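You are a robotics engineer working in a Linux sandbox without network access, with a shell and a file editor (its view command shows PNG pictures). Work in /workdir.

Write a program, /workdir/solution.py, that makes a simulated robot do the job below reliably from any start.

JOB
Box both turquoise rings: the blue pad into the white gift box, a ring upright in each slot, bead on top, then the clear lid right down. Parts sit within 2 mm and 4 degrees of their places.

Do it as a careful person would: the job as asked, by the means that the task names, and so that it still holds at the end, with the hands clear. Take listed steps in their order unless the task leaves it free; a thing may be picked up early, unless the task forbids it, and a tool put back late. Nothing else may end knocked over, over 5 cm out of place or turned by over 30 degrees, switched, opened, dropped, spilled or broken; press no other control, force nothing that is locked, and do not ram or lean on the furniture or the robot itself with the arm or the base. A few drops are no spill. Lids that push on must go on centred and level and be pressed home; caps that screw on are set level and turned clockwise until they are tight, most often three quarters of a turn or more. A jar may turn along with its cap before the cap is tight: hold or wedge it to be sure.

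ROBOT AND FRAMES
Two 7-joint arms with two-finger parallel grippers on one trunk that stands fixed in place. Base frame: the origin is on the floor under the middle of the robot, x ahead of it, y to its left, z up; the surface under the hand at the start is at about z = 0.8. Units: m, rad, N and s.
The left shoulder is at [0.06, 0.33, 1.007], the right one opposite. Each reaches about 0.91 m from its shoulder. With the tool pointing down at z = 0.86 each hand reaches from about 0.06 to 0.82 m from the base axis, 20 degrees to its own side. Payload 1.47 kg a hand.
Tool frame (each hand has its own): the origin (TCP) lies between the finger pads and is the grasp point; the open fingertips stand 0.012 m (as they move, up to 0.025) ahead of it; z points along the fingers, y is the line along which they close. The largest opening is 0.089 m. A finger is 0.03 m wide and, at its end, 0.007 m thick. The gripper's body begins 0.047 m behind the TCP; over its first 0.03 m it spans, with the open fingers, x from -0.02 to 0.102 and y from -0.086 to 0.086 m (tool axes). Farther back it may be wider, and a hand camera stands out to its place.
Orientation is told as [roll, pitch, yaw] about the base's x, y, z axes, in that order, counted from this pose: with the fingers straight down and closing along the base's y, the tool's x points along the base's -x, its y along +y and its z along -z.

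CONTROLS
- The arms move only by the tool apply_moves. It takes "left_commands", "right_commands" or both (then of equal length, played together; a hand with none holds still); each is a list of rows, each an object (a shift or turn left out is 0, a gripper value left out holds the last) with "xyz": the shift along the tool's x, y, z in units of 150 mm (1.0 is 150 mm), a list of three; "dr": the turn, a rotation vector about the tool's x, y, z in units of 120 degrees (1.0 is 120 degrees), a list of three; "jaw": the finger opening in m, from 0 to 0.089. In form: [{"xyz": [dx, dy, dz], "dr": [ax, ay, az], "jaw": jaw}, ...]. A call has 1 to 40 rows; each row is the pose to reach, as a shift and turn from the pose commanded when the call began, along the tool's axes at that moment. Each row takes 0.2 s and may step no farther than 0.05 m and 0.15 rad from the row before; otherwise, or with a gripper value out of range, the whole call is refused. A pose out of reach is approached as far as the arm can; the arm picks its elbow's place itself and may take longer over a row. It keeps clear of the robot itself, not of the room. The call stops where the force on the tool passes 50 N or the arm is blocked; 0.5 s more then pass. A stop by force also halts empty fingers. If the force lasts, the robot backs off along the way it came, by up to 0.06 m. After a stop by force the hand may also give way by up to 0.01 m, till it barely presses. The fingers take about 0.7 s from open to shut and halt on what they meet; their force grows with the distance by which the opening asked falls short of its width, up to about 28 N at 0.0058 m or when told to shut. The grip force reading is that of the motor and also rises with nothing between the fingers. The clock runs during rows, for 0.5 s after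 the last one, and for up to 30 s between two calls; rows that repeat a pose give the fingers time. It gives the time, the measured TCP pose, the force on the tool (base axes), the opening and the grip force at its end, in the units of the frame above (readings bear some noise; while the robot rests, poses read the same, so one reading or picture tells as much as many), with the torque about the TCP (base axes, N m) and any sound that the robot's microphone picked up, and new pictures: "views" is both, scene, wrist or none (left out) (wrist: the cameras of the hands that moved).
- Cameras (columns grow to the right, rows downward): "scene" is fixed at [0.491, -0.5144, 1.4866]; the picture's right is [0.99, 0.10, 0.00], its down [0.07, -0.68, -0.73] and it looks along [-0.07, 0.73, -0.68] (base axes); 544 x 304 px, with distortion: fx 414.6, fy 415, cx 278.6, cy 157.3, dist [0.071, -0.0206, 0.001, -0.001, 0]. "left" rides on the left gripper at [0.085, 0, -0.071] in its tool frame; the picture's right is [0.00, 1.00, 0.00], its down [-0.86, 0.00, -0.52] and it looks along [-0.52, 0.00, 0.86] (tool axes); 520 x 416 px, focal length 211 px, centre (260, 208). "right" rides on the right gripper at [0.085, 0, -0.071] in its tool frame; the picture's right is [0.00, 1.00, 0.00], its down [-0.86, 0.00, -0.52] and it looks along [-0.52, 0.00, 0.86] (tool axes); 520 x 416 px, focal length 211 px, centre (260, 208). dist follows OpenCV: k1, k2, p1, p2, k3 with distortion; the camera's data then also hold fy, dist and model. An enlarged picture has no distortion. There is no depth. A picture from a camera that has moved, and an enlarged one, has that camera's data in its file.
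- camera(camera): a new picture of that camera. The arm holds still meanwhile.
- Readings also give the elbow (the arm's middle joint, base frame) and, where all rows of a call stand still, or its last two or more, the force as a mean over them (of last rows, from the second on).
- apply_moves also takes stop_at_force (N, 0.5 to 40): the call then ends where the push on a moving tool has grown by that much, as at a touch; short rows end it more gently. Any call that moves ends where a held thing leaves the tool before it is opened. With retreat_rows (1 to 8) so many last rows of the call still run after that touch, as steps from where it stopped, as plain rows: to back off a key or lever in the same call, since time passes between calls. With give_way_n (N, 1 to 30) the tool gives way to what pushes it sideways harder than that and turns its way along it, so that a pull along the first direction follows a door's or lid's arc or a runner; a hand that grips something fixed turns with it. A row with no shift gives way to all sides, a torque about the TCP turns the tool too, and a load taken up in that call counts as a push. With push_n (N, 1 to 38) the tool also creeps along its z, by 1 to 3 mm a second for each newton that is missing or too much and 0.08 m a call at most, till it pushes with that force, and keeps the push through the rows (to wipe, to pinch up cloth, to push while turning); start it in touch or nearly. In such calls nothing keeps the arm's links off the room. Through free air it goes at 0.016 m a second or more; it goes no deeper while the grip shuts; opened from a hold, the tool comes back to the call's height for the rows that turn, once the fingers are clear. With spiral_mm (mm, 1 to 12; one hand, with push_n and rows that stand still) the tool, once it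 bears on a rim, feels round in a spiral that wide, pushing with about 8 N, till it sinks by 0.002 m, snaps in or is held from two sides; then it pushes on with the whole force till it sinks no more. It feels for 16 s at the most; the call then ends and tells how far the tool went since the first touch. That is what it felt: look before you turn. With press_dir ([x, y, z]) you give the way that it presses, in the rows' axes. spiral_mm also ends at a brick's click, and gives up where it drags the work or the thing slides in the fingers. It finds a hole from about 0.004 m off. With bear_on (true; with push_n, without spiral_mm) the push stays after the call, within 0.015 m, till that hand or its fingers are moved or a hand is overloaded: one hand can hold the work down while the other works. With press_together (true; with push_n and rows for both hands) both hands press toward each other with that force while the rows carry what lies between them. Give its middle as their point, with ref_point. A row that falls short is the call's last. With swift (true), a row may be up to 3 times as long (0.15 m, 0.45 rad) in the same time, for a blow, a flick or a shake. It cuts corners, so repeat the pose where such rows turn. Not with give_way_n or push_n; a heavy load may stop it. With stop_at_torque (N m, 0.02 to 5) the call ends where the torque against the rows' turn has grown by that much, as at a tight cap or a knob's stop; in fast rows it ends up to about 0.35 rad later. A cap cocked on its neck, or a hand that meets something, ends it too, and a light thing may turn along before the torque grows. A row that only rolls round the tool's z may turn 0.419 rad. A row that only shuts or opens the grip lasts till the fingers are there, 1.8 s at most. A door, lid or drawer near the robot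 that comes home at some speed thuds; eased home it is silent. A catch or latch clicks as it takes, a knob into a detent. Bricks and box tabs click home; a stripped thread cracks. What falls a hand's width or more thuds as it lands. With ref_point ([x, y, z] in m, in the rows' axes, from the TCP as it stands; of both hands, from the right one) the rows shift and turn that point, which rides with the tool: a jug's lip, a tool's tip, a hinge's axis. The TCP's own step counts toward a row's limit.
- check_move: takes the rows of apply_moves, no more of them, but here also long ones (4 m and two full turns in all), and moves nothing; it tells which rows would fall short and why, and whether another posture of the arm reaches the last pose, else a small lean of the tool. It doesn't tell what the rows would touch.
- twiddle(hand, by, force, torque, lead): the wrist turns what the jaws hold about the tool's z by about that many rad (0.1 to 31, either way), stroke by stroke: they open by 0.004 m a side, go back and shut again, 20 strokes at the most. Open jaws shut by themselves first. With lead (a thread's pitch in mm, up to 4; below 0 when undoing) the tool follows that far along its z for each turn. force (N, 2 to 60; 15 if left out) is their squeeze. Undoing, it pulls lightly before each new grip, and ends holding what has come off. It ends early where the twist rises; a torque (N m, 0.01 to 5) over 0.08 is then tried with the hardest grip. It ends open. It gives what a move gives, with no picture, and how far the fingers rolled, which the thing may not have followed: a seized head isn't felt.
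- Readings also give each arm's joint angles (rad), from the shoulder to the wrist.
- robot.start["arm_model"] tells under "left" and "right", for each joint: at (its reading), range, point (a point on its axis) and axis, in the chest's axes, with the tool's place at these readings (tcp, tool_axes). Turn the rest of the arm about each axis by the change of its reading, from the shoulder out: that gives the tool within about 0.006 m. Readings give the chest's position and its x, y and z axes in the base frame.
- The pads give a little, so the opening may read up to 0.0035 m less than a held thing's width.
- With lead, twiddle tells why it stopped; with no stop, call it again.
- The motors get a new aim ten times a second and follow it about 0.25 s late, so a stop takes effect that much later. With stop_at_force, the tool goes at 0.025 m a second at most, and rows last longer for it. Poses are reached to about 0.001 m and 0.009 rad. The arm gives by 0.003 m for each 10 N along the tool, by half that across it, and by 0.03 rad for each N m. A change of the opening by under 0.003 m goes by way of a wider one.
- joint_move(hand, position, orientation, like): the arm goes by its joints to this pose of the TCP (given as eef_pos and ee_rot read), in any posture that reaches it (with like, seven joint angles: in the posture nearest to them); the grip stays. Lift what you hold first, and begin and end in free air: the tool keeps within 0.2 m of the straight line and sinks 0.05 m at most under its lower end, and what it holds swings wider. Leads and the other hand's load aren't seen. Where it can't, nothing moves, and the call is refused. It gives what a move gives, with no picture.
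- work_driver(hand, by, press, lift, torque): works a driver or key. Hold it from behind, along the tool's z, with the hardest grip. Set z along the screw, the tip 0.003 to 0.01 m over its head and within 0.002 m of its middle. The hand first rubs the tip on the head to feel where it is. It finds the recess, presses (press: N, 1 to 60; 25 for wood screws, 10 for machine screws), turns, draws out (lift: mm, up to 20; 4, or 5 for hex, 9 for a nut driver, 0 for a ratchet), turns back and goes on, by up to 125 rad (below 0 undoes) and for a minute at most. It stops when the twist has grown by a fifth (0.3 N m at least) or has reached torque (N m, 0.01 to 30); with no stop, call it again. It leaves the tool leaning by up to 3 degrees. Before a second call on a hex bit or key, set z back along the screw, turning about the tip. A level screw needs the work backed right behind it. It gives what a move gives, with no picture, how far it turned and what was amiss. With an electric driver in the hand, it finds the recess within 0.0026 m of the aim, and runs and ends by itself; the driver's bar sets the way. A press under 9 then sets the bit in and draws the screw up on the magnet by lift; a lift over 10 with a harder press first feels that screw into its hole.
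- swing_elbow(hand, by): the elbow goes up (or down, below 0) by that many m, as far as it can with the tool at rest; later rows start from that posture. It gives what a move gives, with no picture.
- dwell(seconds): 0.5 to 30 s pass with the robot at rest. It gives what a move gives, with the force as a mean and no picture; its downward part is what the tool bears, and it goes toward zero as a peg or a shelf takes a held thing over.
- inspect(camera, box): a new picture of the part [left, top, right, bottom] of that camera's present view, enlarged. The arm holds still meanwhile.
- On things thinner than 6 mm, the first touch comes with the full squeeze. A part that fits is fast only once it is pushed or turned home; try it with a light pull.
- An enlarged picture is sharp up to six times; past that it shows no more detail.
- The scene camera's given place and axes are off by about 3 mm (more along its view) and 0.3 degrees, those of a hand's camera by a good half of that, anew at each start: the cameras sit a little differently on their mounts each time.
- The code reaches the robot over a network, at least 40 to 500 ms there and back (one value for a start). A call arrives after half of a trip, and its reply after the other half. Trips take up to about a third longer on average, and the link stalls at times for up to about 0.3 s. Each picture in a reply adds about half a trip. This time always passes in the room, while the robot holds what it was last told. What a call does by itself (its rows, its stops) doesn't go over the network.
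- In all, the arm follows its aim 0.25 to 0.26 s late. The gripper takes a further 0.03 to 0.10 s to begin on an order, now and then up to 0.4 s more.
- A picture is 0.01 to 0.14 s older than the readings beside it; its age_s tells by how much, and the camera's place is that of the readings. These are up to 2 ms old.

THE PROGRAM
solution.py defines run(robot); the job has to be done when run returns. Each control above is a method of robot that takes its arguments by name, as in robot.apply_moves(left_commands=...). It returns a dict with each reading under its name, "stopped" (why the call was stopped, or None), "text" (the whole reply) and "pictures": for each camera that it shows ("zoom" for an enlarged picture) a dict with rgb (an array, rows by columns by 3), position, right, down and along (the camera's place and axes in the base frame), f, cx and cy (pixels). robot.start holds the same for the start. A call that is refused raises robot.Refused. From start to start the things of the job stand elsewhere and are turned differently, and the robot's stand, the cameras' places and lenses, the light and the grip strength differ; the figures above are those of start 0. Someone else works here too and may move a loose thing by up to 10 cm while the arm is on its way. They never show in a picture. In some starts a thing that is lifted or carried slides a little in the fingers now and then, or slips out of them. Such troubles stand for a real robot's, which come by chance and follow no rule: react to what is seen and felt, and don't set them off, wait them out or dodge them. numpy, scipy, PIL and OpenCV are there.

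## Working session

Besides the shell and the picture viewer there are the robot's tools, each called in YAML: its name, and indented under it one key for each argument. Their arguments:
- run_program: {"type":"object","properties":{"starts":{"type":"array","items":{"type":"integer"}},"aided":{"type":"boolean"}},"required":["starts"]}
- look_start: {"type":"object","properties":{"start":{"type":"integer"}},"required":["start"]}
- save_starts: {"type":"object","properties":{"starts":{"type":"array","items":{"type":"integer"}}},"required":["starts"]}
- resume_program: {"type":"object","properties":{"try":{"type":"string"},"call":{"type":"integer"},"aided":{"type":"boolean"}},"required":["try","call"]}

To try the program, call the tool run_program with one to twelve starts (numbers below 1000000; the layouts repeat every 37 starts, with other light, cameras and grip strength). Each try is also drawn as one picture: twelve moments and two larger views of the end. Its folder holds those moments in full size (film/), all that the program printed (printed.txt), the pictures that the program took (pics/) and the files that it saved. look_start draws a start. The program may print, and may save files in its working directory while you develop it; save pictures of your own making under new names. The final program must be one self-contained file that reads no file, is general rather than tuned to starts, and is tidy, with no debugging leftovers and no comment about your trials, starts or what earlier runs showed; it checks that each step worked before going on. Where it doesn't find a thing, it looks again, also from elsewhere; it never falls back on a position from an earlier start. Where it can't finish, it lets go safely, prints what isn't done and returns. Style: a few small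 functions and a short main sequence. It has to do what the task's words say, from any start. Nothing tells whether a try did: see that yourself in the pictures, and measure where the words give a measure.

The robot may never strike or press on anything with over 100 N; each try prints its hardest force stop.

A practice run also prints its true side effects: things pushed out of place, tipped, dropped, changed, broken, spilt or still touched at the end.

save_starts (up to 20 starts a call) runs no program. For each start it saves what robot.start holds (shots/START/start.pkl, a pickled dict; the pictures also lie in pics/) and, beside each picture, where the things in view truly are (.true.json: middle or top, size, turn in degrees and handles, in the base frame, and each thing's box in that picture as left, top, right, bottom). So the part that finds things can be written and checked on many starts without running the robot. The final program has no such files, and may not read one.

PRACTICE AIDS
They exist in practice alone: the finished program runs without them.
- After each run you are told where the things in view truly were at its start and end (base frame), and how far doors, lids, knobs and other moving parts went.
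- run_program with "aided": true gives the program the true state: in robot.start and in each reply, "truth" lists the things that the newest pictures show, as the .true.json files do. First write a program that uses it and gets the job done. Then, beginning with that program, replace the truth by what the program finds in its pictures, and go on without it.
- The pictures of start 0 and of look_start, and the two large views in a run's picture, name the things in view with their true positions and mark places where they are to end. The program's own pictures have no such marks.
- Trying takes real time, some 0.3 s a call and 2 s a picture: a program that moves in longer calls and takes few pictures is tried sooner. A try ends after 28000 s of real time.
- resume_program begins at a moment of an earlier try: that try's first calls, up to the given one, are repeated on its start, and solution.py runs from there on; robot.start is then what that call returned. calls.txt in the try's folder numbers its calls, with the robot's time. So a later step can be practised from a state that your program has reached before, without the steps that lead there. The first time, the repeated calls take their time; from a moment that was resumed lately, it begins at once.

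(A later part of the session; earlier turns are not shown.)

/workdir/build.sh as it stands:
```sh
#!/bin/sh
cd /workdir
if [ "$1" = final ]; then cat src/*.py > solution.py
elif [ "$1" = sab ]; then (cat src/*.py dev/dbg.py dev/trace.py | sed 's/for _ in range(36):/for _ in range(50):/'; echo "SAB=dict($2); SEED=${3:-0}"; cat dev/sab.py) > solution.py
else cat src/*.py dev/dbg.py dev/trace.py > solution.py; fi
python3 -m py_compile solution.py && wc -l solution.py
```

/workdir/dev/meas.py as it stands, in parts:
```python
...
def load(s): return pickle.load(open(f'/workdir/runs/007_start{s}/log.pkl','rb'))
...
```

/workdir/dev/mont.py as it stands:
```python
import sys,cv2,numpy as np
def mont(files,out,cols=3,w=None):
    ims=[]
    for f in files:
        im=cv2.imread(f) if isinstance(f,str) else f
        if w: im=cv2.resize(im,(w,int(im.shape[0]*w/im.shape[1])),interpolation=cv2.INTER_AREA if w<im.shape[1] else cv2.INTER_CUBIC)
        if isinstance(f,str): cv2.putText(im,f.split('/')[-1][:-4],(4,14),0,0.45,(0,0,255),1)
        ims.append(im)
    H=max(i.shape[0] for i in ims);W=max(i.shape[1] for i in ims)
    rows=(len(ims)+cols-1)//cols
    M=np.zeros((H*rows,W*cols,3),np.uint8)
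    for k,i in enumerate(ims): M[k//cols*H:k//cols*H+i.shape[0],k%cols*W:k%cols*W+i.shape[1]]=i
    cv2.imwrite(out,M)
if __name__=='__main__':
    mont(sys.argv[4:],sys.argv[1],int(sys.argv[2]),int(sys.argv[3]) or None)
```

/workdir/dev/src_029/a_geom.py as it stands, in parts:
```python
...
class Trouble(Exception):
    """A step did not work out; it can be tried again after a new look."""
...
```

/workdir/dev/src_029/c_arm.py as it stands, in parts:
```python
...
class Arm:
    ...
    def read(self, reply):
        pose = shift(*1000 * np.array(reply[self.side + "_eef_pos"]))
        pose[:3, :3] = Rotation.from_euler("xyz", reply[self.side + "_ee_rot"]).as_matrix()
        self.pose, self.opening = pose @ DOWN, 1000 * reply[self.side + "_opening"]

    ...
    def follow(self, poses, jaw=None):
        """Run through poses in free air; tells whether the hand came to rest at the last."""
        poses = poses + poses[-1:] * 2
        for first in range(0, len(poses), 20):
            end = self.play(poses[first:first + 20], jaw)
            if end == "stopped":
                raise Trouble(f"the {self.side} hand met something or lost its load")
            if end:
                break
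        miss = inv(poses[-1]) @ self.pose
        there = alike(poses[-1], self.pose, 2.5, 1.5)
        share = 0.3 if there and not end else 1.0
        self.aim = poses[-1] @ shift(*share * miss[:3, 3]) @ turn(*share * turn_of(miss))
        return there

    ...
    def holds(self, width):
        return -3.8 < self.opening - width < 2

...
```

```bash
cd /workdir; ls runs/031_start131 runs/031_start131/film; head -5 runs/031_start131/calls.txt | cut -c1-300; for s in 124 131 133; do echo == $s; grep -n -i -E "left the tool|stopped|blocked|thud" runs/031_start$s/calls.txt | cut -c1-220 | head -20; done
```

```text
runs/031_start131:
calls.txt
film
film.png
pics
printed.txt
solution.py

runs/031_start131/film:
00_0s.png
01_35s.png
02_71s.png
03_109s.png
04_152s.png
05_217s.png
06_336s.png
07_486s.png
08_635s.png
09_745s.png
10_873s.png
11_1014s.png
1 0.9 s swing_elbow
2 3.4 s apply_moves
3 4.6 s swing_elbow
4 5.6 s swing_elbow
5 7.3 s apply_moves
== 124
== 131
== 133
```

View /workdir/runs/031_start131/film.png

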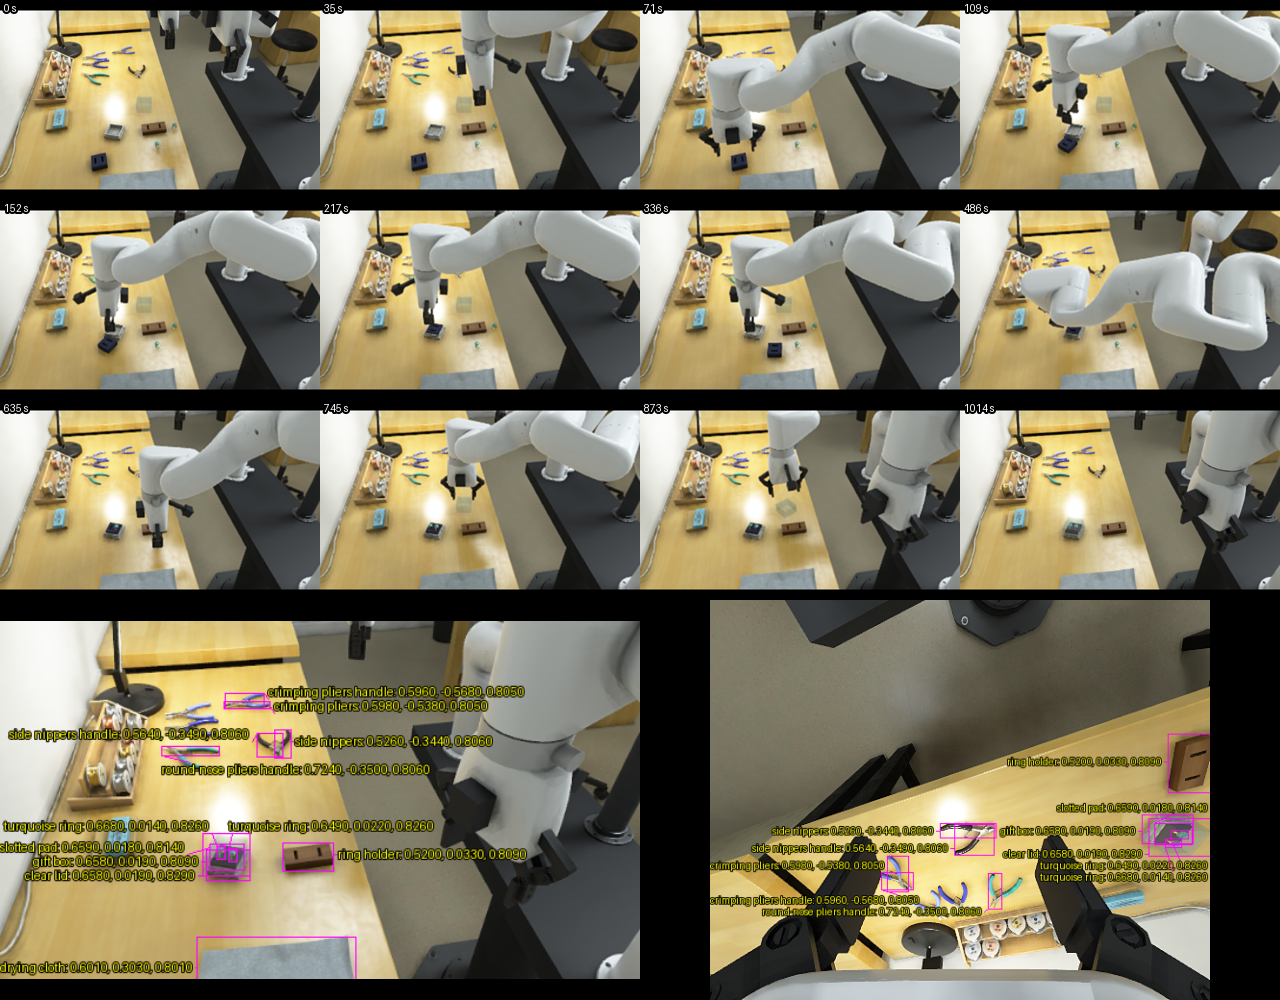

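```bash
cd /workdir; f=""; for s in 122 123 124 125 126 127 128 129 130 131 132 133; do f="$f $(ls runs/031_start$s/pics/*zoom*.png | tail -1)"; done; echo $f; python3 dev/mont.py view/a.png 4 380 $f
```

```text
runs/031_start122/pics/267_zoom.png runs/031_start123/pics/284_zoom.png runs/031_start124/pics/325_zoom.png runs/031_start125/pics/272_zoom.png runs/031_start126/pics/275_zoom.png runs/031_start127/pics/261_zoom.png runs/031_start128/pics/245_zoom.png runs/031_start129/pics/239_zoom.png runs/031_start130/pics/240_zoom.png runs/031_start131/pics/627_zoom.png runs/031_start132/pics/251_zoom.png runs/031_start133/pics/367_zoom.png
```

View /workdir/view/a.png

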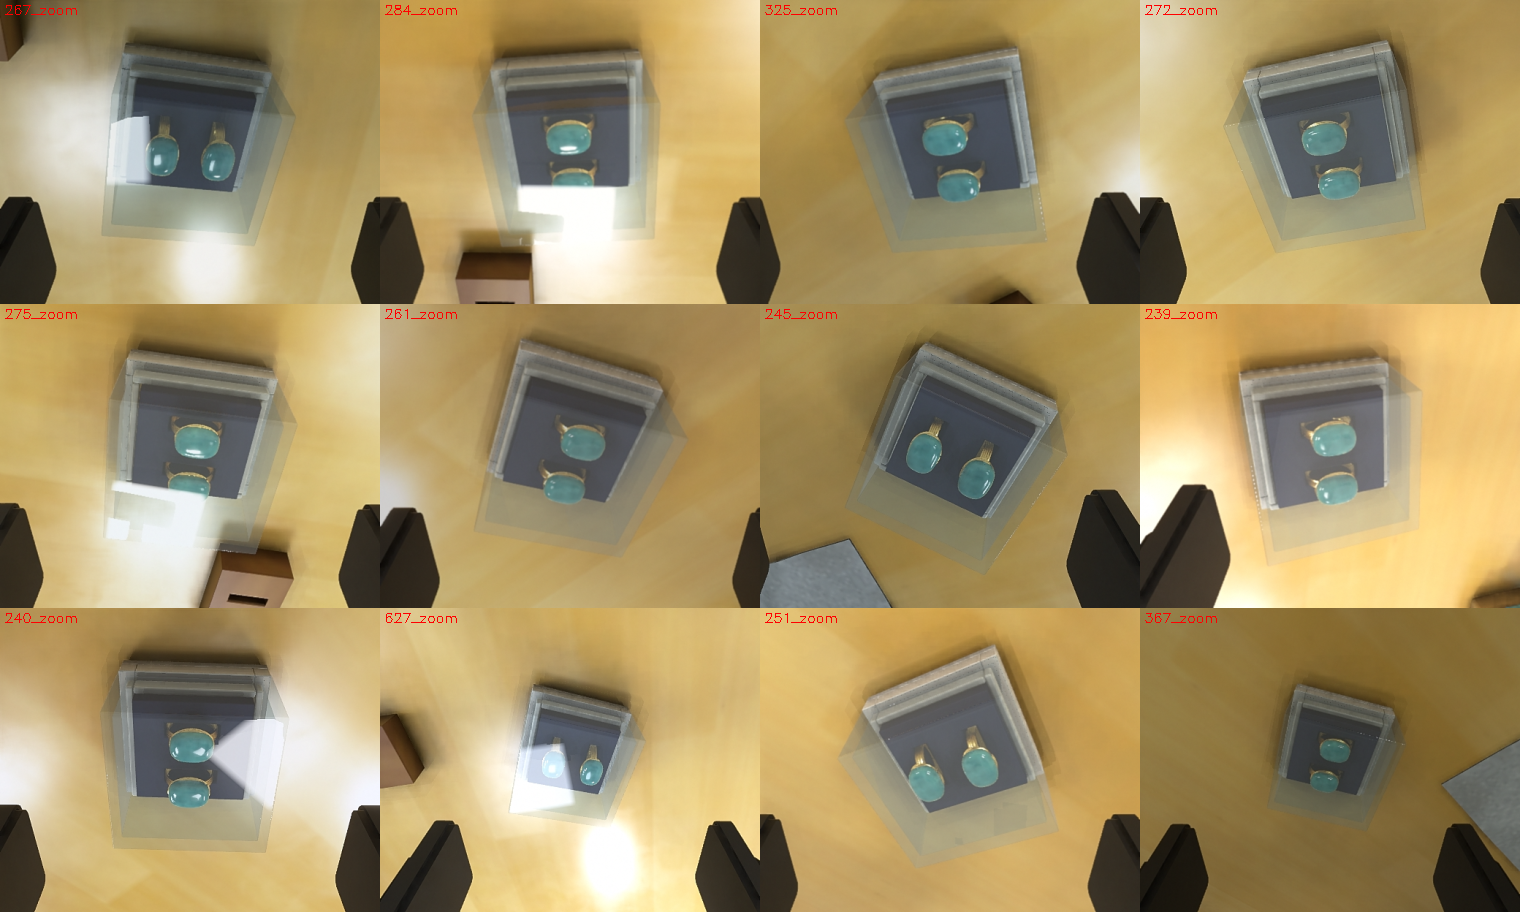

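```bash
cd /workdir; python3 - <<'E'
p='src/c_arm.py'; s=open(p).read()
old='''            if end == "stopped":
                raise Trouble(f"the {self.side} hand met something or lost its load")
'''
new='''            if end == "stopped" and self.load and not self.holds(self.load.width):
                raise Trouble(f"the {self.load.part.name} has slipped out of the fingers")
            if end == "stopped":
                raise Trouble(f"the {self.side} hand met something")
'''
assert old in s; open(p,'w').write(s.replace(old,new))
E
grep -h "left the tool" runs/029_*/trace.txt runs/028_*/trace.txt runs/030_*/trace.txt | cut -c1-200; ./build.sh
```

```text
[111]   STOP stopped in row 8 (right hand): the held thing left the tool; the commanded pose is now the 39.6 [667.  -10.1 883.5] yaw -119.8 tilt 4.1
[290]   STOP stopped in row 15 (left hand): the held thing left the tool; the commanded pose is now the 40.099999999999994 [629.3 -39.9 902.8] yaw 42.0 tilt 7.2
[504]   STOP stopped in row 14 (left hand): the held thing left the tool; the commanded pose is now the 39.699999999999996 [577.6  53.5 909.4] yaw 79.5 tilt 7.8
[273]   STOP stopped in row 2 (right hand): the held thing left the tool; the commanded pose is now the 5.6 [660.9  13.5 865.4] yaw 174.6 tilt 18.6
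[297]   STOP stopped in row 8 (left hand): the held thing left the tool; the commanded pose is now the  5.5 [638.9  26.6 893.8] yaw 42.3 tilt 4.9
[566]   STOP stopped in row 12 (right hand): the held thing left the tool; the commanded pose is now th 14.4 [530.4 -43.  883.6] yaw -62.0 tilt 13.9
[306]   STOP stopped in row 10 (right hand): the held thing left the tool; the commanded pose is now th 5.7 [667.  -61.7 892.8] yaw -135.9 tilt 5.0
[185]   STOP stopped in row 14 (right hand): the held thing left the tool; the commanded pose is now th 5.5 [670.9 -60.4 893.9] yaw -103.1 tilt 9.7
[511]   STOP stopped in row 3 (right hand): the held thing left the tool; the commanded pose is now the 10.4 [521.1 -17.4 885.3] yaw -0.1 tilt 30.2
[502]   STOP stopped in row 7 (left hand): the held thing left the tool; the commanded pose is now the  5.8 [701.2  52.4 892.7] yaw -169.8 tilt 10.0
[721]   STOP stopped in row 10 (left hand): the held thing left the tool; the commanded pose is now the 5.8 [579.1 -76.3 893.4] yaw 124.4 tilt 10.1
[743]   STOP stopped in row 8 (right hand): the held thing left the tool; the commanded pose is now the 53.0 [648.5 -20.7 899.3] yaw -83.1 tilt 8.1
[1113]   STOP stopped in row 9 (right hand): the held thing left the tool; the commanded pose is now the 53.3 [608.7  33.3 897.8] yaw -99.6 tilt 0.3
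1660 solution.py
```

run_program:
  starts: [55,134,135,136,137,138,139,140,141,142,143,144]

```text
start 55: the program ran to its end; ended at 502 s after 310 calls; force stops 0; side effects: none; picture: runs/032_start55/film.png
truly, at the start (base frame, m): gift box middle [0.708, 0.042, 0.809], turned -170.0 degrees; slotted pad middle [0.596, 0.113, 0.81], turned -93.0 degrees; turquoise ring middle [0.471, -0.189, 0.813], turned 68.0 degrees; turquoise ring middle [0.617, -0.06, 0.813], turned -4.0 degrees; clear lid middle [0.626, -0.162, 0.817], turned 169.0 degrees; ring holder middle [0.52, -0.017, 0.809], turned -90.0 degrees; drying cloth middle [0.601, 0.253, 0.801]; side nippers middle [0.527, -0.394, 0.806], turned 92.0 degrees; side nippers handle middle [0.564, -0.399, 0.806], turned to 25.0 degrees (shut 25.0, open 0.0)
truly, at the end (base frame, m): gift box middle [0.708, 0.042, 0.809], turned -169.0 degrees; slotted pad middle [0.708, 0.042, 0.814], turned -168.0 degrees; turquoise ring middle [0.711, 0.032, 0.826], turned -167.0 degrees; turquoise ring middle [0.706, 0.053, 0.826], turned 13.0 degrees; clear lid middle [0.708, 0.042, 0.829], turned 102.0 degrees; side nippers middle [0.527, -0.394, 0.806], turned 92.0 degrees; side nippers handle middle [0.564, -0.399, 0.806], turned to 25.0 degrees (shut 25.0, open 0.0); drying cloth middle [0.601, 0.253, 0.801]; ring holder middle [0.52, -0.017, 0.809], turned -90.0 degrees; crimping pliers middle [0.598, -0.588, 0.805], turned 10.0 degrees
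truly, parts that move: side nippers handle turns from 25 (shut) to 0 (open) degrees: 25 at the start, 25 to 25 on the way, 25 at the end; round-nose pliers handle turns from 18 (shut) to 0 (open) degrees: 18.3 at the start, 18.3 to 18.3 on the way, 18.3 at the end; flat-nose pliers handle turns from 13 (shut) to 0 (open) degrees: 13.4 at the start, 13.4 to 13.4 on the way, 13.4 at the end
[502] Both rings are boxed.

start 134: the program ran to its end; ended at 418 s after 278 calls; force stops 0; side effects: none; picture: runs/032_start134/film.png
truly, at the start (base frame, m): gift box middle [0.578, -0.012, 0.809], turned -95.0 degrees; slotted pad middle [0.672, 0.004, 0.81], turned 50.0 degrees; turquoise ring middle [0.408, -0.107, 0.813], turned 162.0 degrees; turquoise ring middle [0.442, 0.118, 0.813], turned 43.0 degrees; clear lid middle [0.553, -0.109, 0.817], turned 115.0 degrees; ring holder middle [0.47, 0.033, 0.809], turned -90.0 degrees; side nippers middle [0.477, -0.344, 0.806], turned 92.0 degrees; drying cloth middle [0.551, 0.303, 0.801]; side nippers handle middle [0.514, -0.349, 0.806], turned to 25.0 degrees (shut 25.0, open 0.0)
truly, at the end (base frame, m): gift box middle [0.581, -0.012, 0.809], turned -91.0 degrees; slotted pad middle [0.581, -0.012, 0.814], turned 90.0 degrees; turquoise ring middle [0.592, -0.012, 0.826], turned 90.0 degrees; turquoise ring middle [0.571, -0.012, 0.826], turned 90.0 degrees; clear lid middle [0.581, -0.012, 0.829], turned 89.0 degrees; side nippers middle [0.477, -0.344, 0.806], turned 92.0 degrees; side nippers handle middle [0.514, -0.349, 0.806], turned to 25.0 degrees (shut 25.0, open 0.0); drying cloth middle [0.551, 0.303, 0.801]; ring holder middle [0.47, 0.033, 0.809], turned -90.0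 degrees; crimping pliers middle [0.548, -0.538, 0.805], turned 10.0 degrees; round-nose pliers handle middle [0.674, -0.349, 0.806], turned to 18.3 degrees (shut 18.0, open 0.0); crimping pliers handle middle [0.547, -0.567, 0.805], turned to 15.8 degrees (shut 16.0, open 0.0); round-nose pliers middle [0.704, -0.324, 0.805], turned -32.0 degrees; flat-nose pliers middle [0.689, -0.432, 0.805], turned -6.0 degrees; flat-nose pliers handle middle [0.676, -0.463, 0.806], turned to 13.4 degrees (shut 13.0, open 0.0)
truly, parts that move: side nippers handle turns from 25 (shut) to 0 (open) degrees: 25 at the start, 25 to 25 on the way, 25 at the end; round-nose pliers handle turns from 18 (shut) to 0 (open) degrees: 18.3 at the start, 18.3 to 18.3 on the way, 18.3 at the end; flat-nose pliers handle turns from 13 (shut) to 0 (open) degrees: 13.4 at the start, 13.4 to 13.4 on the way, 13.4 at the end; crimping pliers handle turns from 16 (shut) to 0 (open) degrees: 15.8 at the start, 15.8 to 15.8 on the way, 15.8 at the end
[418] Both rings are boxed.

start 135: the program ran to its end; ended at 1207 s after 635 calls; force stops 0; side effects: none; picture: runs/032_start135/film.png
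truly, at the start (base frame, m): gift box middle [0.675, -0.056, 0.809], turned -97.0 degrees; slotted pad middle [0.576, 0.105, 0.81], turned 77.0 degrees; turquoise ring middle [0.51, 0.071, 0.813], turned -161.0 degrees; turquoise ring middle [0.609, -0.027, 0.804], turned -82.0 degrees; clear lid middle [0.505, -0.192, 0.817], turned 27.0 degrees; side nippers middle [0.526, -0.394, 0.806], turned 92.0 degrees; ring holder middle [0.561, -0.046, 0.809], turned -110.0 degrees; side nippers handle middle [0.564, -0.399, 0.806], turned to 25.0 degrees (shut 25.0, open 0.0); drying cloth middle [0.601, 0.253, 0.801]; lamp shade middle [0.667, -0.493, 1.149], turned to 0.0 degrees (shut -40.0, open 40.0)
truly, at the end (base frame, m): gift box middle [0.676, -0.056, 0.809], turned -98.0 degrees; slotted pad middle [0.676, -0.057, 0.814], turned -8.0 degrees; turquoise ring middle [0.674, -0.067, 0.826], turned 172.0 degrees; turquoise ring middle [0.677, -0.046, 0.826], turned -8.0 degrees; clear lid middle [0.676, -0.056, 0.829], turned 82.0 degrees; side nippers middle [0.526, -0.394, 0.806], turned 92.0 degrees; side nippers handle middle [0.564, -0.399, 0.806], turned to 25.0 degrees (shut 25.0, open 0.0); drying cloth middle [0.601, 0.253, 0.801]; lamp shade middle [0.667, -0.493, 1.149], turned to 0.0 degrees (shut -40.0, open 40.0); ring holder middle [0.556, -0.043, 0.809], turned -112.0 degrees; crimping pliers middle [0.598, -0.588, 0.805], turned 10.0 degrees; round-nose pliers handle middle [0.724, -0.4, 0.806], turned to 18.3 degrees (shut 18.0, open 0.0)
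truly, parts that move: side nippers handle turns from 25 (shut) to 0 (open) degrees: 25 at the start, 25 to 25 on the way, 25 at the end; lamp shade turns from -40 (shut) to 40 (open) degrees: 0 at the start, 0 to 0 on the way, 0 at the end; round-nose pliers handle turns from 18 (shut) to 0 (open) degrees: 18.3 at the start, 18.3 to 18.3 on the way, 18.3 at the end
[343] Trouble: the first ring would not go into its place
[628] Trouble: the first ring would not go into its place
[828] Trouble: the first ring would not go into its place
[1206] Both rings are boxed.

start 136: the program ran to its end; ended at 317 s after 217 calls; force stops 0; side effects: none; picture: runs/032_start136/film.png
truly, at the start (base frame, m): gift box middle [0.612, 0.062, 0.809], turned 45.0 degrees; slotted pad middle [0.444, 0.132, 0.81], turned 146.0 degrees; turquoise ring middle [0.545, -0.029, 0.813], turned -155.0 degrees; turquoise ring middle [0.512, -0.014, 0.813], turned 84.0 degrees; clear lid middle [0.553, -0.092, 0.817], turned 173.0 degrees; side nippers middle [0.476, -0.344, 0.806], turned 92.0 degrees; side nippers handle middle [0.514, -0.349, 0.806], turned to 25.0 degrees (shut 25.0, open 0.0); lamp shade middle [0.617, -0.443, 1.149], turned to 0.0 degrees (shut -40.0, open 40.0); ring holder middle [0.47, 0.033, 0.809], turned -90.0 degrees; round-nose pliers handle middle [0.674, -0.35, 0.806], turned to 18.3 degrees (shut 18.0, open 0.0); round-nose pliers middle [0.704, -0.324, 0.805], turned -32.0 degrees; drying cloth middle [0.551, 0.303, 0.801]; flat-nose pliers middle [0.689, -0.432, 0.805], turned -6.0 degrees; crimping pliers middle [0.548, -0.538, 0.805], turned 10.0 degrees; flat-nose pliers handle middle [0.676, -0.463, 0.806], turned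 to 13.4 degrees (shut 13.0, open 0.0)
truly, at the end (base frame, m): gift box middle [0.615, 0.06, 0.809], turned 45.0 degrees; slotted pad middle [0.615, 0.059, 0.814], turned -135.0 degrees; turquoise ring middle [0.608, 0.066, 0.826], turned -135.0 degrees; turquoise ring middle [0.623, 0.052, 0.826], turned 45.0 degrees; clear lid middle [0.615, 0.06, 0.829], turned 135.0 degrees; side nippers middle [0.476, -0.344, 0.806], turned 92.0 degrees; side nippers handle middle [0.514, -0.349, 0.806], turned to 25.0 degrees (shut 25.0, open 0.0); lamp shade middle [0.617, -0.443, 1.149], turned to 0.0 degrees (shut -40.0, open 40.0); drying cloth middle [0.551, 0.303, 0.801]; ring holder middle [0.47, 0.033, 0.809], turned -90.0 degrees; crimping pliers middle [0.548, -0.538, 0.805], turned 10.0 degrees; round-nose pliers handle middle [0.674, -0.35, 0.806], turned to 18.3 degrees (shut 18.0, open 0.0); crimping pliers handle middle [0.546, -0.568, 0.805], turned to 15.8 degrees (shut 16.0, open 0.0); round-nose pliers middle [0.704, -0.324, 0.805], turned -32.0 degrees; flat-nose pliers middle [0.689, -0.432, 0.805], turned -6.0 degrees; flat-nose pliers handle middle [0.676, -0.463, 0.806], turned to 13.4 degrees (shut 13.0, open 0.0)
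truly, parts that move: side nippers handle turns from 25 (shut) to 0 (open) degrees: 25 at the start, 25 to 25 on the way, 25 at the end; lamp shade turns from -40 (shut) to 40 (open) degrees: 0 at the start, 0 to 0 on the way, 0 at the end; round-nose pliers handle turns from 18 (shut) to 0 (open) degrees: 18.3 at the start, 18.3 to 18.3 on the way, 18.3 at the end; flat-nose pliers handle turns from 13 (shut) to 0 (open) degrees: 13.4 at the start, 13.4 to 13.4 on the way, 13.4 at the end; upper lamp arm turns from -25 (shut) to 30 (open) degrees: -0.1 at the start, -0.1 to -0.1 on the way, -0.1 at the end; crimping pliers handle turns from 16 (shut) to 0 (open) degrees: 15.8 at the start, 15.8 to 15.8 on the way, 15.8 at the end
[317] Both rings are boxed.

start 137: the program ran to its end; ended at 374 s after 245 calls; force stops 0; side effects: none; picture: runs/032_start137/film.png
truly, at the start (base frame, m): gift box middle [0.655, 0.045, 0.809], turned 54.0 degrees; slotted pad middle [0.478, 0.045, 0.81], turned 170.0 degrees; turquoise ring middle [0.548, -0.078, 0.813], turned -151.0 degrees; turquoise ring middle [0.616, -0.017, 0.813], turned -5.0 degrees; clear lid middle [0.701, -0.068, 0.817], turned 86.0 degrees; ring holder middle [0.52, -0.017, 0.809], turned -90.0 degrees; drying cloth middle [0.601, 0.253, 0.801]; side nippers middle [0.527, -0.394, 0.806], turned 92.0 degrees; side nippers handle middle [0.564, -0.399, 0.806], turned to 25.0 degrees (shut 25.0, open 0.0)
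truly, at the end (base frame, m): gift box middle [0.656, 0.045, 0.809], turned 54.0 degrees; slotted pad middle [0.656, 0.045, 0.814], turned -126.0 degrees; turquoise ring middle [0.664, 0.039, 0.826], turned -127.0 degrees; turquoise ring middle [0.647, 0.051, 0.826], turned -126.0 degrees; clear lid middle [0.656, 0.045, 0.829], turned 144.0 degrees; side nippers middle [0.527, -0.394, 0.806], turned 92.0 degrees; side nippers handle middle [0.564, -0.399, 0.806], turned to 25.0 degrees (shut 25.0, open 0.0); drying cloth middle [0.601, 0.253, 0.801]; lamp shade middle [0.667, -0.493, 1.149], turned to 0.0 degrees (shut -40.0, open 40.0); ring holder middle [0.52, -0.017, 0.809], turned -90.0 degrees; crimping pliers middle [0.598, -0.588, 0.805], turned 10.0 degrees
truly, parts that move: side nippers handle turns from 25 (shut) to 0 (open) degrees: 25 at the start, 25 to 25 on the way, 25 at the end; round-nose pliers handle turns from 18 (shut) to 0 (open) degrees: 18.3 at the start, 18.3 to 18.3 on the way, 18.3 at the end; lamp shade turns from -40 (shut) to 40 (open) degrees: 0 at the start, 0 to 0 on the way, 0 at the end
[374] Both rings are boxed.

start 138: the program ran to its end; ended at 301 s after 204 calls; force stops 0; side effects: none; picture: runs/032_start138/film.png
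truly, at the start (base frame, m): gift box middle [0.687, -0.022, 0.809], turned -37.0 degrees; slotted pad middle [0.55, 0.057, 0.81], turned 153.0 degrees; turquoise ring middle [0.522, -0.064, 0.813], turned -124.0 degrees; turquoise ring middle [0.59, -0.067, 0.813], turned -132.0 degrees; clear lid middle [0.704, -0.142, 0.817], turned -23.0 degrees; ring holder middle [0.57, -0.017, 0.809], turned -90.0 degrees; side nippers middle [0.576, -0.394, 0.806], turned 92.0 degrees; side nippers handle middle [0.614, -0.399, 0.806], turned to 25.0 degrees (shut 25.0, open 0.0); lamp shade middle [0.717, -0.493, 1.149], turned to 0.0 degrees (shut -40.0, open 40.0)
truly, at the end (base frame, m): gift box middle [0.688, -0.023, 0.809], turned -37.0 degrees; slotted pad middle [0.687, -0.022, 0.814], turned 53.0 degrees; turquoise ring middle [0.695, -0.029, 0.826], turned -128.0 degrees; turquoise ring middle [0.679, -0.017, 0.826], turned -127.0 degrees; clear lid middle [0.688, -0.023, 0.829], turned -37.0 degrees; side nippers middle [0.576, -0.394, 0.806], turned 92.0 degrees; side nippers handle middle [0.614, -0.399, 0.806], turned to 25.0 degrees (shut 25.0, open 0.0); drying cloth middle [0.651, 0.253, 0.801]; ring holder middle [0.57, -0.017, 0.809], turned -90.0 degrees
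truly, parts that move: side nippers handle turns from 25 (shut) to 0 (open) degrees: 25 at the start, 25 to 25 on the way, 25 at the end; lamp shade turns from -40 (shut) to 40 (open) degrees: 0 at the start, 0 to 0 on the way, 0 at the end; round-nose pliers handle turns from 18 (shut) to 0 (open) degrees: 18.3 at the start, 18.3 to 18.3 on the way, 18.3 at the end
[300] Both rings are boxed.

start 139: the program ran to its end; ended at 548 s after 338 calls; force stops 0; side effects: none; picture: runs/032_start139/film.png
truly, at the start (base frame, m): gift box middle [0.611, 0.015, 0.809], turned 72.0 degrees; slotted pad middle [0.543, 0.144, 0.81], turned 36.0 degrees; turquoise ring middle [0.479, 0.085, 0.813], turned -56.0 degrees; turquoise ring middle [0.459, -0.062, 0.813], turned -36.0 degrees; clear lid middle [0.59, -0.099, 0.817], turned -140.0 degrees; ring holder middle [0.47, 0.033, 0.809], turned -90.0 degrees; side nippers middle [0.476, -0.344, 0.806], turned 92.0 degrees; side nippers handle middle [0.514, -0.349, 0.806], turned to 25.0 degrees (shut 25.0, open 0.0); lamp shade middle [0.617, -0.443, 1.149], turned to 0.0 degrees (shut -40.0, open 40.0); drying cloth middle [0.551, 0.303, 0.801]
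truly, at the end (base frame, m): gift box middle [0.61, 0.015, 0.809], turned 72.0 degrees; slotted pad middle [0.61, 0.015, 0.814], turned 72.0 degrees; turquoise ring middle [0.6, 0.018, 0.826], turned -108.0 degrees; turquoise ring middle [0.62, 0.011, 0.826], turned -109.0 degrees; clear lid middle [0.61, 0.015, 0.829], turned -18.0 degrees; side nippers middle [0.476, -0.344, 0.806], turned 92.0 degrees; side nippers handle middle [0.514, -0.349, 0.806], turned to 25.0 degrees (shut 25.0, open 0.0); lamp shade middle [0.617, -0.443, 1.149], turned to 0.0 degrees (shut -40.0, open 40.0); drying cloth middle [0.551, 0.303, 0.801]; ring holder middle [0.47, 0.033, 0.809], turned -90.0 degrees; crimping pliers middle [0.548, -0.538, 0.805], turned 10.0 degrees; round-nose pliers handle middle [0.674, -0.35, 0.806], turned to 18.3 degrees (shut 18.0, open 0.0); crimping pliers handle middle [0.546, -0.568, 0.805], turned to 15.8 degrees (shut 16.0, open 0.0); round-nose pliers middle [0.704, -0.324, 0.805], turned -32.0 degrees; flat-nose pliers middle [0.689, -0.432, 0.805], turned -6.0 degrees; flat-nose pliers handle middle [0.676, -0.463, 0.806], turned to 13.4 degrees (shut 13.0, open 0.0)
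truly, parts that move: side nippers handle turns from 25 (shut) to 0 (open) degrees: 25 at the start, 25 to 25 on the way, 25 at the end; lamp shade turns from -40 (shut) to 40 (open) degrees: 0 at the start, 0 to 0 on the way, 0 at the end; round-nose pliers handle turns from 18 (shut) to 0 (open) degrees: 18.3 at the start, 18.3 to 18.3 on the way, 18.3 at the end; flat-nose pliers handle turns from 13 (shut) to 0 (open) degrees: 13.4 at the start, 13.4 to 13.4 on the way, 13.4 at the end; crimping pliers handle turns from 16 (shut) to 0 (open) degrees: 15.8 at the start, 15.8 to 15.8 on the way, 15.8 at the end
[391] Trouble: the lid has slipped out of the fingers
[548] Both rings are boxed.

start 140: the program ran to its end; ended at 324 s after 221 calls; force stops 0; side effects: none; picture: runs/032_start140/film.png
truly, at the start (base frame, m): gift box middle [0.641, -0.042, 0.809], turned 59.0 degrees; slotted pad middle [0.547, 0.096, 0.81], turned 51.0 degrees; turquoise ring middle [0.498, -0.081, 0.813], turned -92.0 degrees; turquoise ring middle [0.567, -0.008, 0.813], turned 162.0 degrees; clear lid middle [0.533, -0.153, 0.817], turned -8.0 degrees; ring holder middle [0.47, -0.017, 0.809], turned -90.0 degrees; drying cloth middle [0.551, 0.253, 0.801]; lamp shade middle [0.617, -0.493, 1.149], turned to 0.0 degrees (shut -40.0, open 40.0); side nippers middle [0.477, -0.394, 0.806], turned 92.0 degrees; side nippers handle middle [0.514, -0.399, 0.806], turned to 25.0 degrees (shut 25.0, open 0.0)
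truly, at the end (base frame, m): gift box middle [0.643, -0.041, 0.809], turned 60.0 degrees; slotted pad middle [0.643, -0.041, 0.814], turned -30.0 degrees; turquoise ring middle [0.648, -0.032, 0.826], turned -29.0 degrees; turquoise ring middle [0.637, -0.05, 0.826], turned 150.0 degrees; clear lid middle [0.643, -0.041, 0.829], turned 60.0 degrees; side nippers middle [0.477, -0.394, 0.806], turned 92.0 degrees; side nippers handle middle [0.514, -0.399, 0.806], turned to 25.0 degrees (shut 25.0, open 0.0); drying cloth middle [0.551, 0.253, 0.801]; lamp shade middle [0.617, -0.493, 1.149], turned to 0.0 degrees (shut -40.0, open 40.0); ring holder middle [0.47, -0.017, 0.809], turned -90.0 degrees; round-nose pliers handle middle [0.674, -0.399, 0.806], turned to 18.3 degrees (shut 18.0, open 0.0); round-nose pliers middle [0.704, -0.374, 0.805], turned -32.0 degrees; flat-nose pliers middle [0.689, -0.482, 0.805], turned -6.0 degrees; crimping pliers handle middle [0.547, -0.617, 0.805], turned to 15.8 degrees (shut 16.0, open 0.0)
truly, parts that move: lamp shade turns from -40 (shut) to 40 (open) degrees: 0 at the start, 0 to 0 on the way, 0 at the end; side nippers handle turns from 25 (shut) to 0 (open) degrees: 25 at the start, 25 to 25 on the way, 25 at the end; round-nose pliers handle turns from 18 (shut) to 0 (open) degrees: 18.3 at the start, 18.3 to 18.3 on the way, 18.3 at the end; flat-nose pliers handle turns from 13 (shut) to 0 (open) degrees: 13.4 at the start, 13.4 to 13.4 on the way, 13.4 at the end; crimping pliers handle turns from 16 (shut) to 0 (open) degrees: 15.8 at the start, 15.8 to 15.8 on the way, 15.8 at the end
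[324] Both rings are boxed.

start 141: the program ran to its end; ended at 351 s after 225 calls; force stops 0; side effects: none; picture: runs/032_start141/film.png
truly, at the start (base frame, m): gift box middle [0.691, -0.066, 0.809], turned 123.0 degrees; slotted pad middle [0.619, 0.031, 0.81], turned 42.0 degrees; turquoise ring middle [0.514, 0.001, 0.813], turned -135.0 degrees; turquoise ring middle [0.583, -0.132, 0.813], turned -93.0 degrees; clear lid middle [0.665, -0.199, 0.817], turned -39.0 degrees; ring holder middle [0.57, -0.067, 0.809], turned -90.0 degrees; side nippers middle [0.576, -0.444, 0.806], turned 92.0 degrees; side nippers handle middle [0.614, -0.449, 0.806], turned to 25.0 degrees (shut 25.0, open 0.0); drying cloth middle [0.651, 0.203, 0.801]
truly, at the end (base frame, m): gift box middle [0.69, -0.063, 0.809], turned 122.0 degrees; slotted pad middle [0.691, -0.063, 0.814], turned 32.0 degrees; turquoise ring middle [0.697, -0.072, 0.826], turned -148.0 degrees; turquoise ring middle [0.685, -0.054, 0.826], turned -148.0 degrees; clear lid middle [0.691, -0.064, 0.829], turned -58.0 degrees; side nippers middle [0.576, -0.444, 0.806], turned 92.0 degrees; side nippers handle middle [0.614, -0.449, 0.806], turned to 25.0 degrees (shut 25.0, open 0.0); drying cloth middle [0.651, 0.203, 0.801]; ring holder middle [0.57, -0.067, 0.809], turned -90.0 degrees
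truly, parts that move: side nippers handle turns from 25 (shut) to 0 (open) degrees: 25 at the start, 25 to 25 on the way, 25 at the end; round-nose pliers handle turns from 18 (shut) to 0 (open) degrees: 18.3 at the start, 18.3 to 18.3 on the way, 18.3 at the end
[351] Both rings are boxed.

start 142: the program ran to its end; ended at 351 s after 222 calls; force stops 0; side effects: none; picture: runs/032_start142/film.png
truly, at the start (base frame, m): gift box middle [0.708, -0.042, 0.809], turned -3.0 degrees; slotted pad middle [0.667, 0.069, 0.81], turned -86.0 degrees; turquoise ring middle [0.484, 0.072, 0.813], turned -128.0 degrees; turquoise ring middle [0.546, -0.12, 0.813], turned -179.0 degrees; clear lid middle [0.621, -0.138, 0.817], turned -1.0 degrees; drying cloth middle [0.601, 0.253, 0.801]; ring holder middle [0.52, -0.017, 0.809], turned -90.0 degrees; side nippers middle [0.526, -0.394, 0.806], turned 92.0 degrees; lamp shade middle [0.667, -0.493, 1.149], turned to 0.0 degrees (shut -40.0, open 40.0)
truly, at the end (base frame, m): gift box middle [0.708, -0.042, 0.809], turned -3.0 degrees; slotted pad middle [0.708, -0.042, 0.814], turned -93.0 degrees; turquoise ring middle [0.718, -0.042, 0.826], turned -93.0 degrees; turquoise ring middle [0.697, -0.041, 0.826], turned 87.0 degrees; clear lid middle [0.708, -0.042, 0.829], turned 87.0 degrees; side nippers middle [0.526, -0.394, 0.806], turned 92.0 degrees; side nippers handle middle [0.564, -0.399, 0.806], turned to 25.0 degrees (shut 25.0, open 0.0); drying cloth middle [0.601, 0.253, 0.801]; lamp shade middle [0.667, -0.493, 1.149], turned to 0.0 degrees (shut -40.0, open 40.0); ring holder middle [0.52, -0.017, 0.809], turned -90.0 degrees; crimping pliers middle [0.598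, -0.588, 0.805], turned 10.0 degrees; round-nose pliers handle middle [0.724, -0.4, 0.806], turned to 18.3 degrees (shut 18.0, open 0.0)
truly, parts that move: lamp shade turns from -40 (shut) to 40 (open) degrees: 0 at the start, 0 to 0 on the way, 0 at the end; side nippers handle turns from 25 (shut) to 0 (open) degrees: 25 at the start, 25 to 25 on the way, 25 at the end; round-nose pliers handle turns from 18 (shut) to 0 (open) degrees: 18.3 at the start, 18.3 to 18.3 on the way, 18.3 at the end
[350] Both rings are boxed.

start 143: the program ran to its end; ended at 360 s after 220 calls; force stops 0; side effects: none; picture: runs/032_start143/film.png
truly, at the start (base frame, m): gift box middle [0.675, -0.071, 0.809], turned -46.0 degrees; slotted pad middle [0.509, 0.053, 0.81], turned -116.0 degrees; turquoise ring middle [0.45, -0.038, 0.82], turned -95.0 degrees; turquoise ring middle [0.576, -0.046, 0.813], turned -51.0 degrees; clear lid middle [0.625, -0.197, 0.817], turned -92.0 degrees; ring holder middle [0.471, -0.04, 0.809], turned -95.0 degrees; side nippers middle [0.476, -0.394, 0.806], turned 92.0 degrees; side nippers handle middle [0.514, -0.399, 0.806], turned to 25.0 degrees (shut 25.0, open 0.0); drying cloth middle [0.551, 0.253, 0.801]; round-nose pliers handle middle [0.674, -0.4, 0.806], turned to 18.3 degrees (shut 18.0, open 0.0); round-nose pliers middle [0.704, -0.374, 0.805], turned -32.0 degrees
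truly, at the end (base frame, m): gift box middle [0.676, -0.069, 0.809], turned -47.0 degrees; slotted pad middle [0.677, -0.069, 0.814], turned -137.0 degrees; turquoise ring middle [0.669, -0.062, 0.826], turned -138.0 degrees; turquoise ring middle [0.684, -0.077, 0.826], turned -137.0 degrees; clear lid middle [0.676, -0.069, 0.829], turned -137.0 degrees; side nippers middle [0.476, -0.394, 0.806], turned 92.0 degrees; side nippers handle middle [0.514, -0.399, 0.806], turned to 25.0 degrees (shut 25.0, open 0.0); drying cloth middle [0.551, 0.253, 0.801]; ring holder middle [0.471, -0.04, 0.809], turned -95.0 degrees; round-nose pliers handle middle [0.674, -0.4, 0.806], turned to 18.3 degrees (shut 18.0, open 0.0); round-nose pliers middle [0.704, -0.374, 0.805], turned -32.0 degrees; flat-nose pliers middle [0.689, -0.482, 0.805], turned -6.0 degrees; crimping pliers handle middle [0.546, -0.618, 0.805], turned to 15.8 degrees (shut 16.0, open 0.0)
truly, parts that move: side nippers handle turns from 25 (shut) to 0 (open) degrees: 25 at the start, 25 to 25 on the way, 25 at the end; round-nose pliers handle turns from 18 (shut) to 0 (open) degrees: 18.3 at the start, 18.3 to 18.3 on the way, 18.3 at the end; flat-nose pliers handle turns from 13 (shut) to 0 (open) degrees: 13.4 at the start, 13.4 to 13.4 on the way, 13.4 at the end; crimping pliers handle turns from 16 (shut) to 0 (open) degrees: 15.8 at the start, 15.8 to 15.8 on the way, 15.8 at the end
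[360] Both rings are boxed.

start 144: the program ran to its end; ended at 579 s after 348 calls; force stops 0; side effects: none; picture: runs/032_start144/film.png
truly, at the start (base frame, m): gift box middle [0.588, 0.121, 0.809], turned 118.0 degrees; slotted pad middle [0.606, 0.026, 0.81], turned -92.0 degrees; turquoise ring middle [0.475, -0.062, 0.813], turned 76.0 degrees; turquoise ring middle [0.548, -0.025, 0.813], turned 121.0 degrees; clear lid middle [0.577, -0.091, 0.817], turned -157.0 degrees; side nippers middle [0.476, -0.344, 0.806], turned 92.0 degrees; ring holder middle [0.47, 0.033, 0.809], turned -90.0 degrees; side nippers handle middle [0.514, -0.349, 0.806], turned to 25.0 degrees (shut 25.0, open 0.0); drying cloth middle [0.551, 0.303, 0.801]; round-nose pliers middle [0.704, -0.324, 0.805], turned -32.0 degrees; round-nose pliers handle middle [0.674, -0.35, 0.806], turned to 18.3 degrees (shut 18.0, open 0.0); flat-nose pliers middle [0.689, -0.432, 0.805], turned -6.0 degrees; buffing block middle [0.796, -0.064, 0.824]; silver wire spool middle [0.811, -0.222, 0.828], turned -90.0 degrees
truly, at the end (base frame, m): gift box middle [0.591, 0.124, 0.809], turned 117.0 degrees; slotted pad middle [0.591, 0.124, 0.814], turned 117.0 degrees; turquoise ring middle [0.581, 0.119, 0.826], turned 117.0 degrees; turquoise ring middle [0.6, 0.128, 0.826], turned 117.0 degrees; clear lid middle [0.591, 0.124, 0.829], turned -63.0 degrees; side nippers middle [0.476, -0.344, 0.806], turned 92.0 degrees; side nippers handle middle [0.514, -0.349, 0.806], turned to 25.0 degrees (shut 25.0, open 0.0); drying cloth middle [0.551, 0.303, 0.801]; ring holder middle [0.47, 0.033, 0.809], turned -90.0 degrees; crimping pliers middle [0.548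, -0.538, 0.805], turned 10.0 degrees; round-nose pliers handle middle [0.674, -0.35, 0.806], turned to 18.3 degrees (shut 18.0, open 0.0); crimping pliers handle middle [0.546, -0.568, 0.805], turned to 15.8 degrees (shut 16.0, open 0.0); round-nose pliers middle [0.704, -0.324, 0.805], turned -32.0 degrees; flat-nose pliers middle [0.689, -0.432, 0.805], turned -6.0 degrees; flat-nose pliers handle middle [0.676, -0.463, 0.806], turned to 13.4 degrees (shut 13.0, open 0.0)
truly, parts that move: side nippers handle turns from 25 (shut) to 0 (open) degrees: 25 at the start, 25 to 25 on the way, 25 at the end; round-nose pliers handle turns from 18 (shut) to 0 (open) degrees: 18.3 at the start, 18.3 to 18.3 on the way, 18.3 at the end; flat-nose pliers handle turns from 13 (shut) to 0 (open) degrees: 13.4 at the start, 13.4 to 13.4 on the way, 13.4 at the end; crimping pliers handle turns from 16 (shut) to 0 (open) degrees: 15.8 at the start, 15.8 to 15.8 on the way, 15.8 at the end
[103] Trouble: the pad has slipped out of the fingers
[169] Trouble: the pad has slipped out of the fingers
[579] Both rings are boxed.
```

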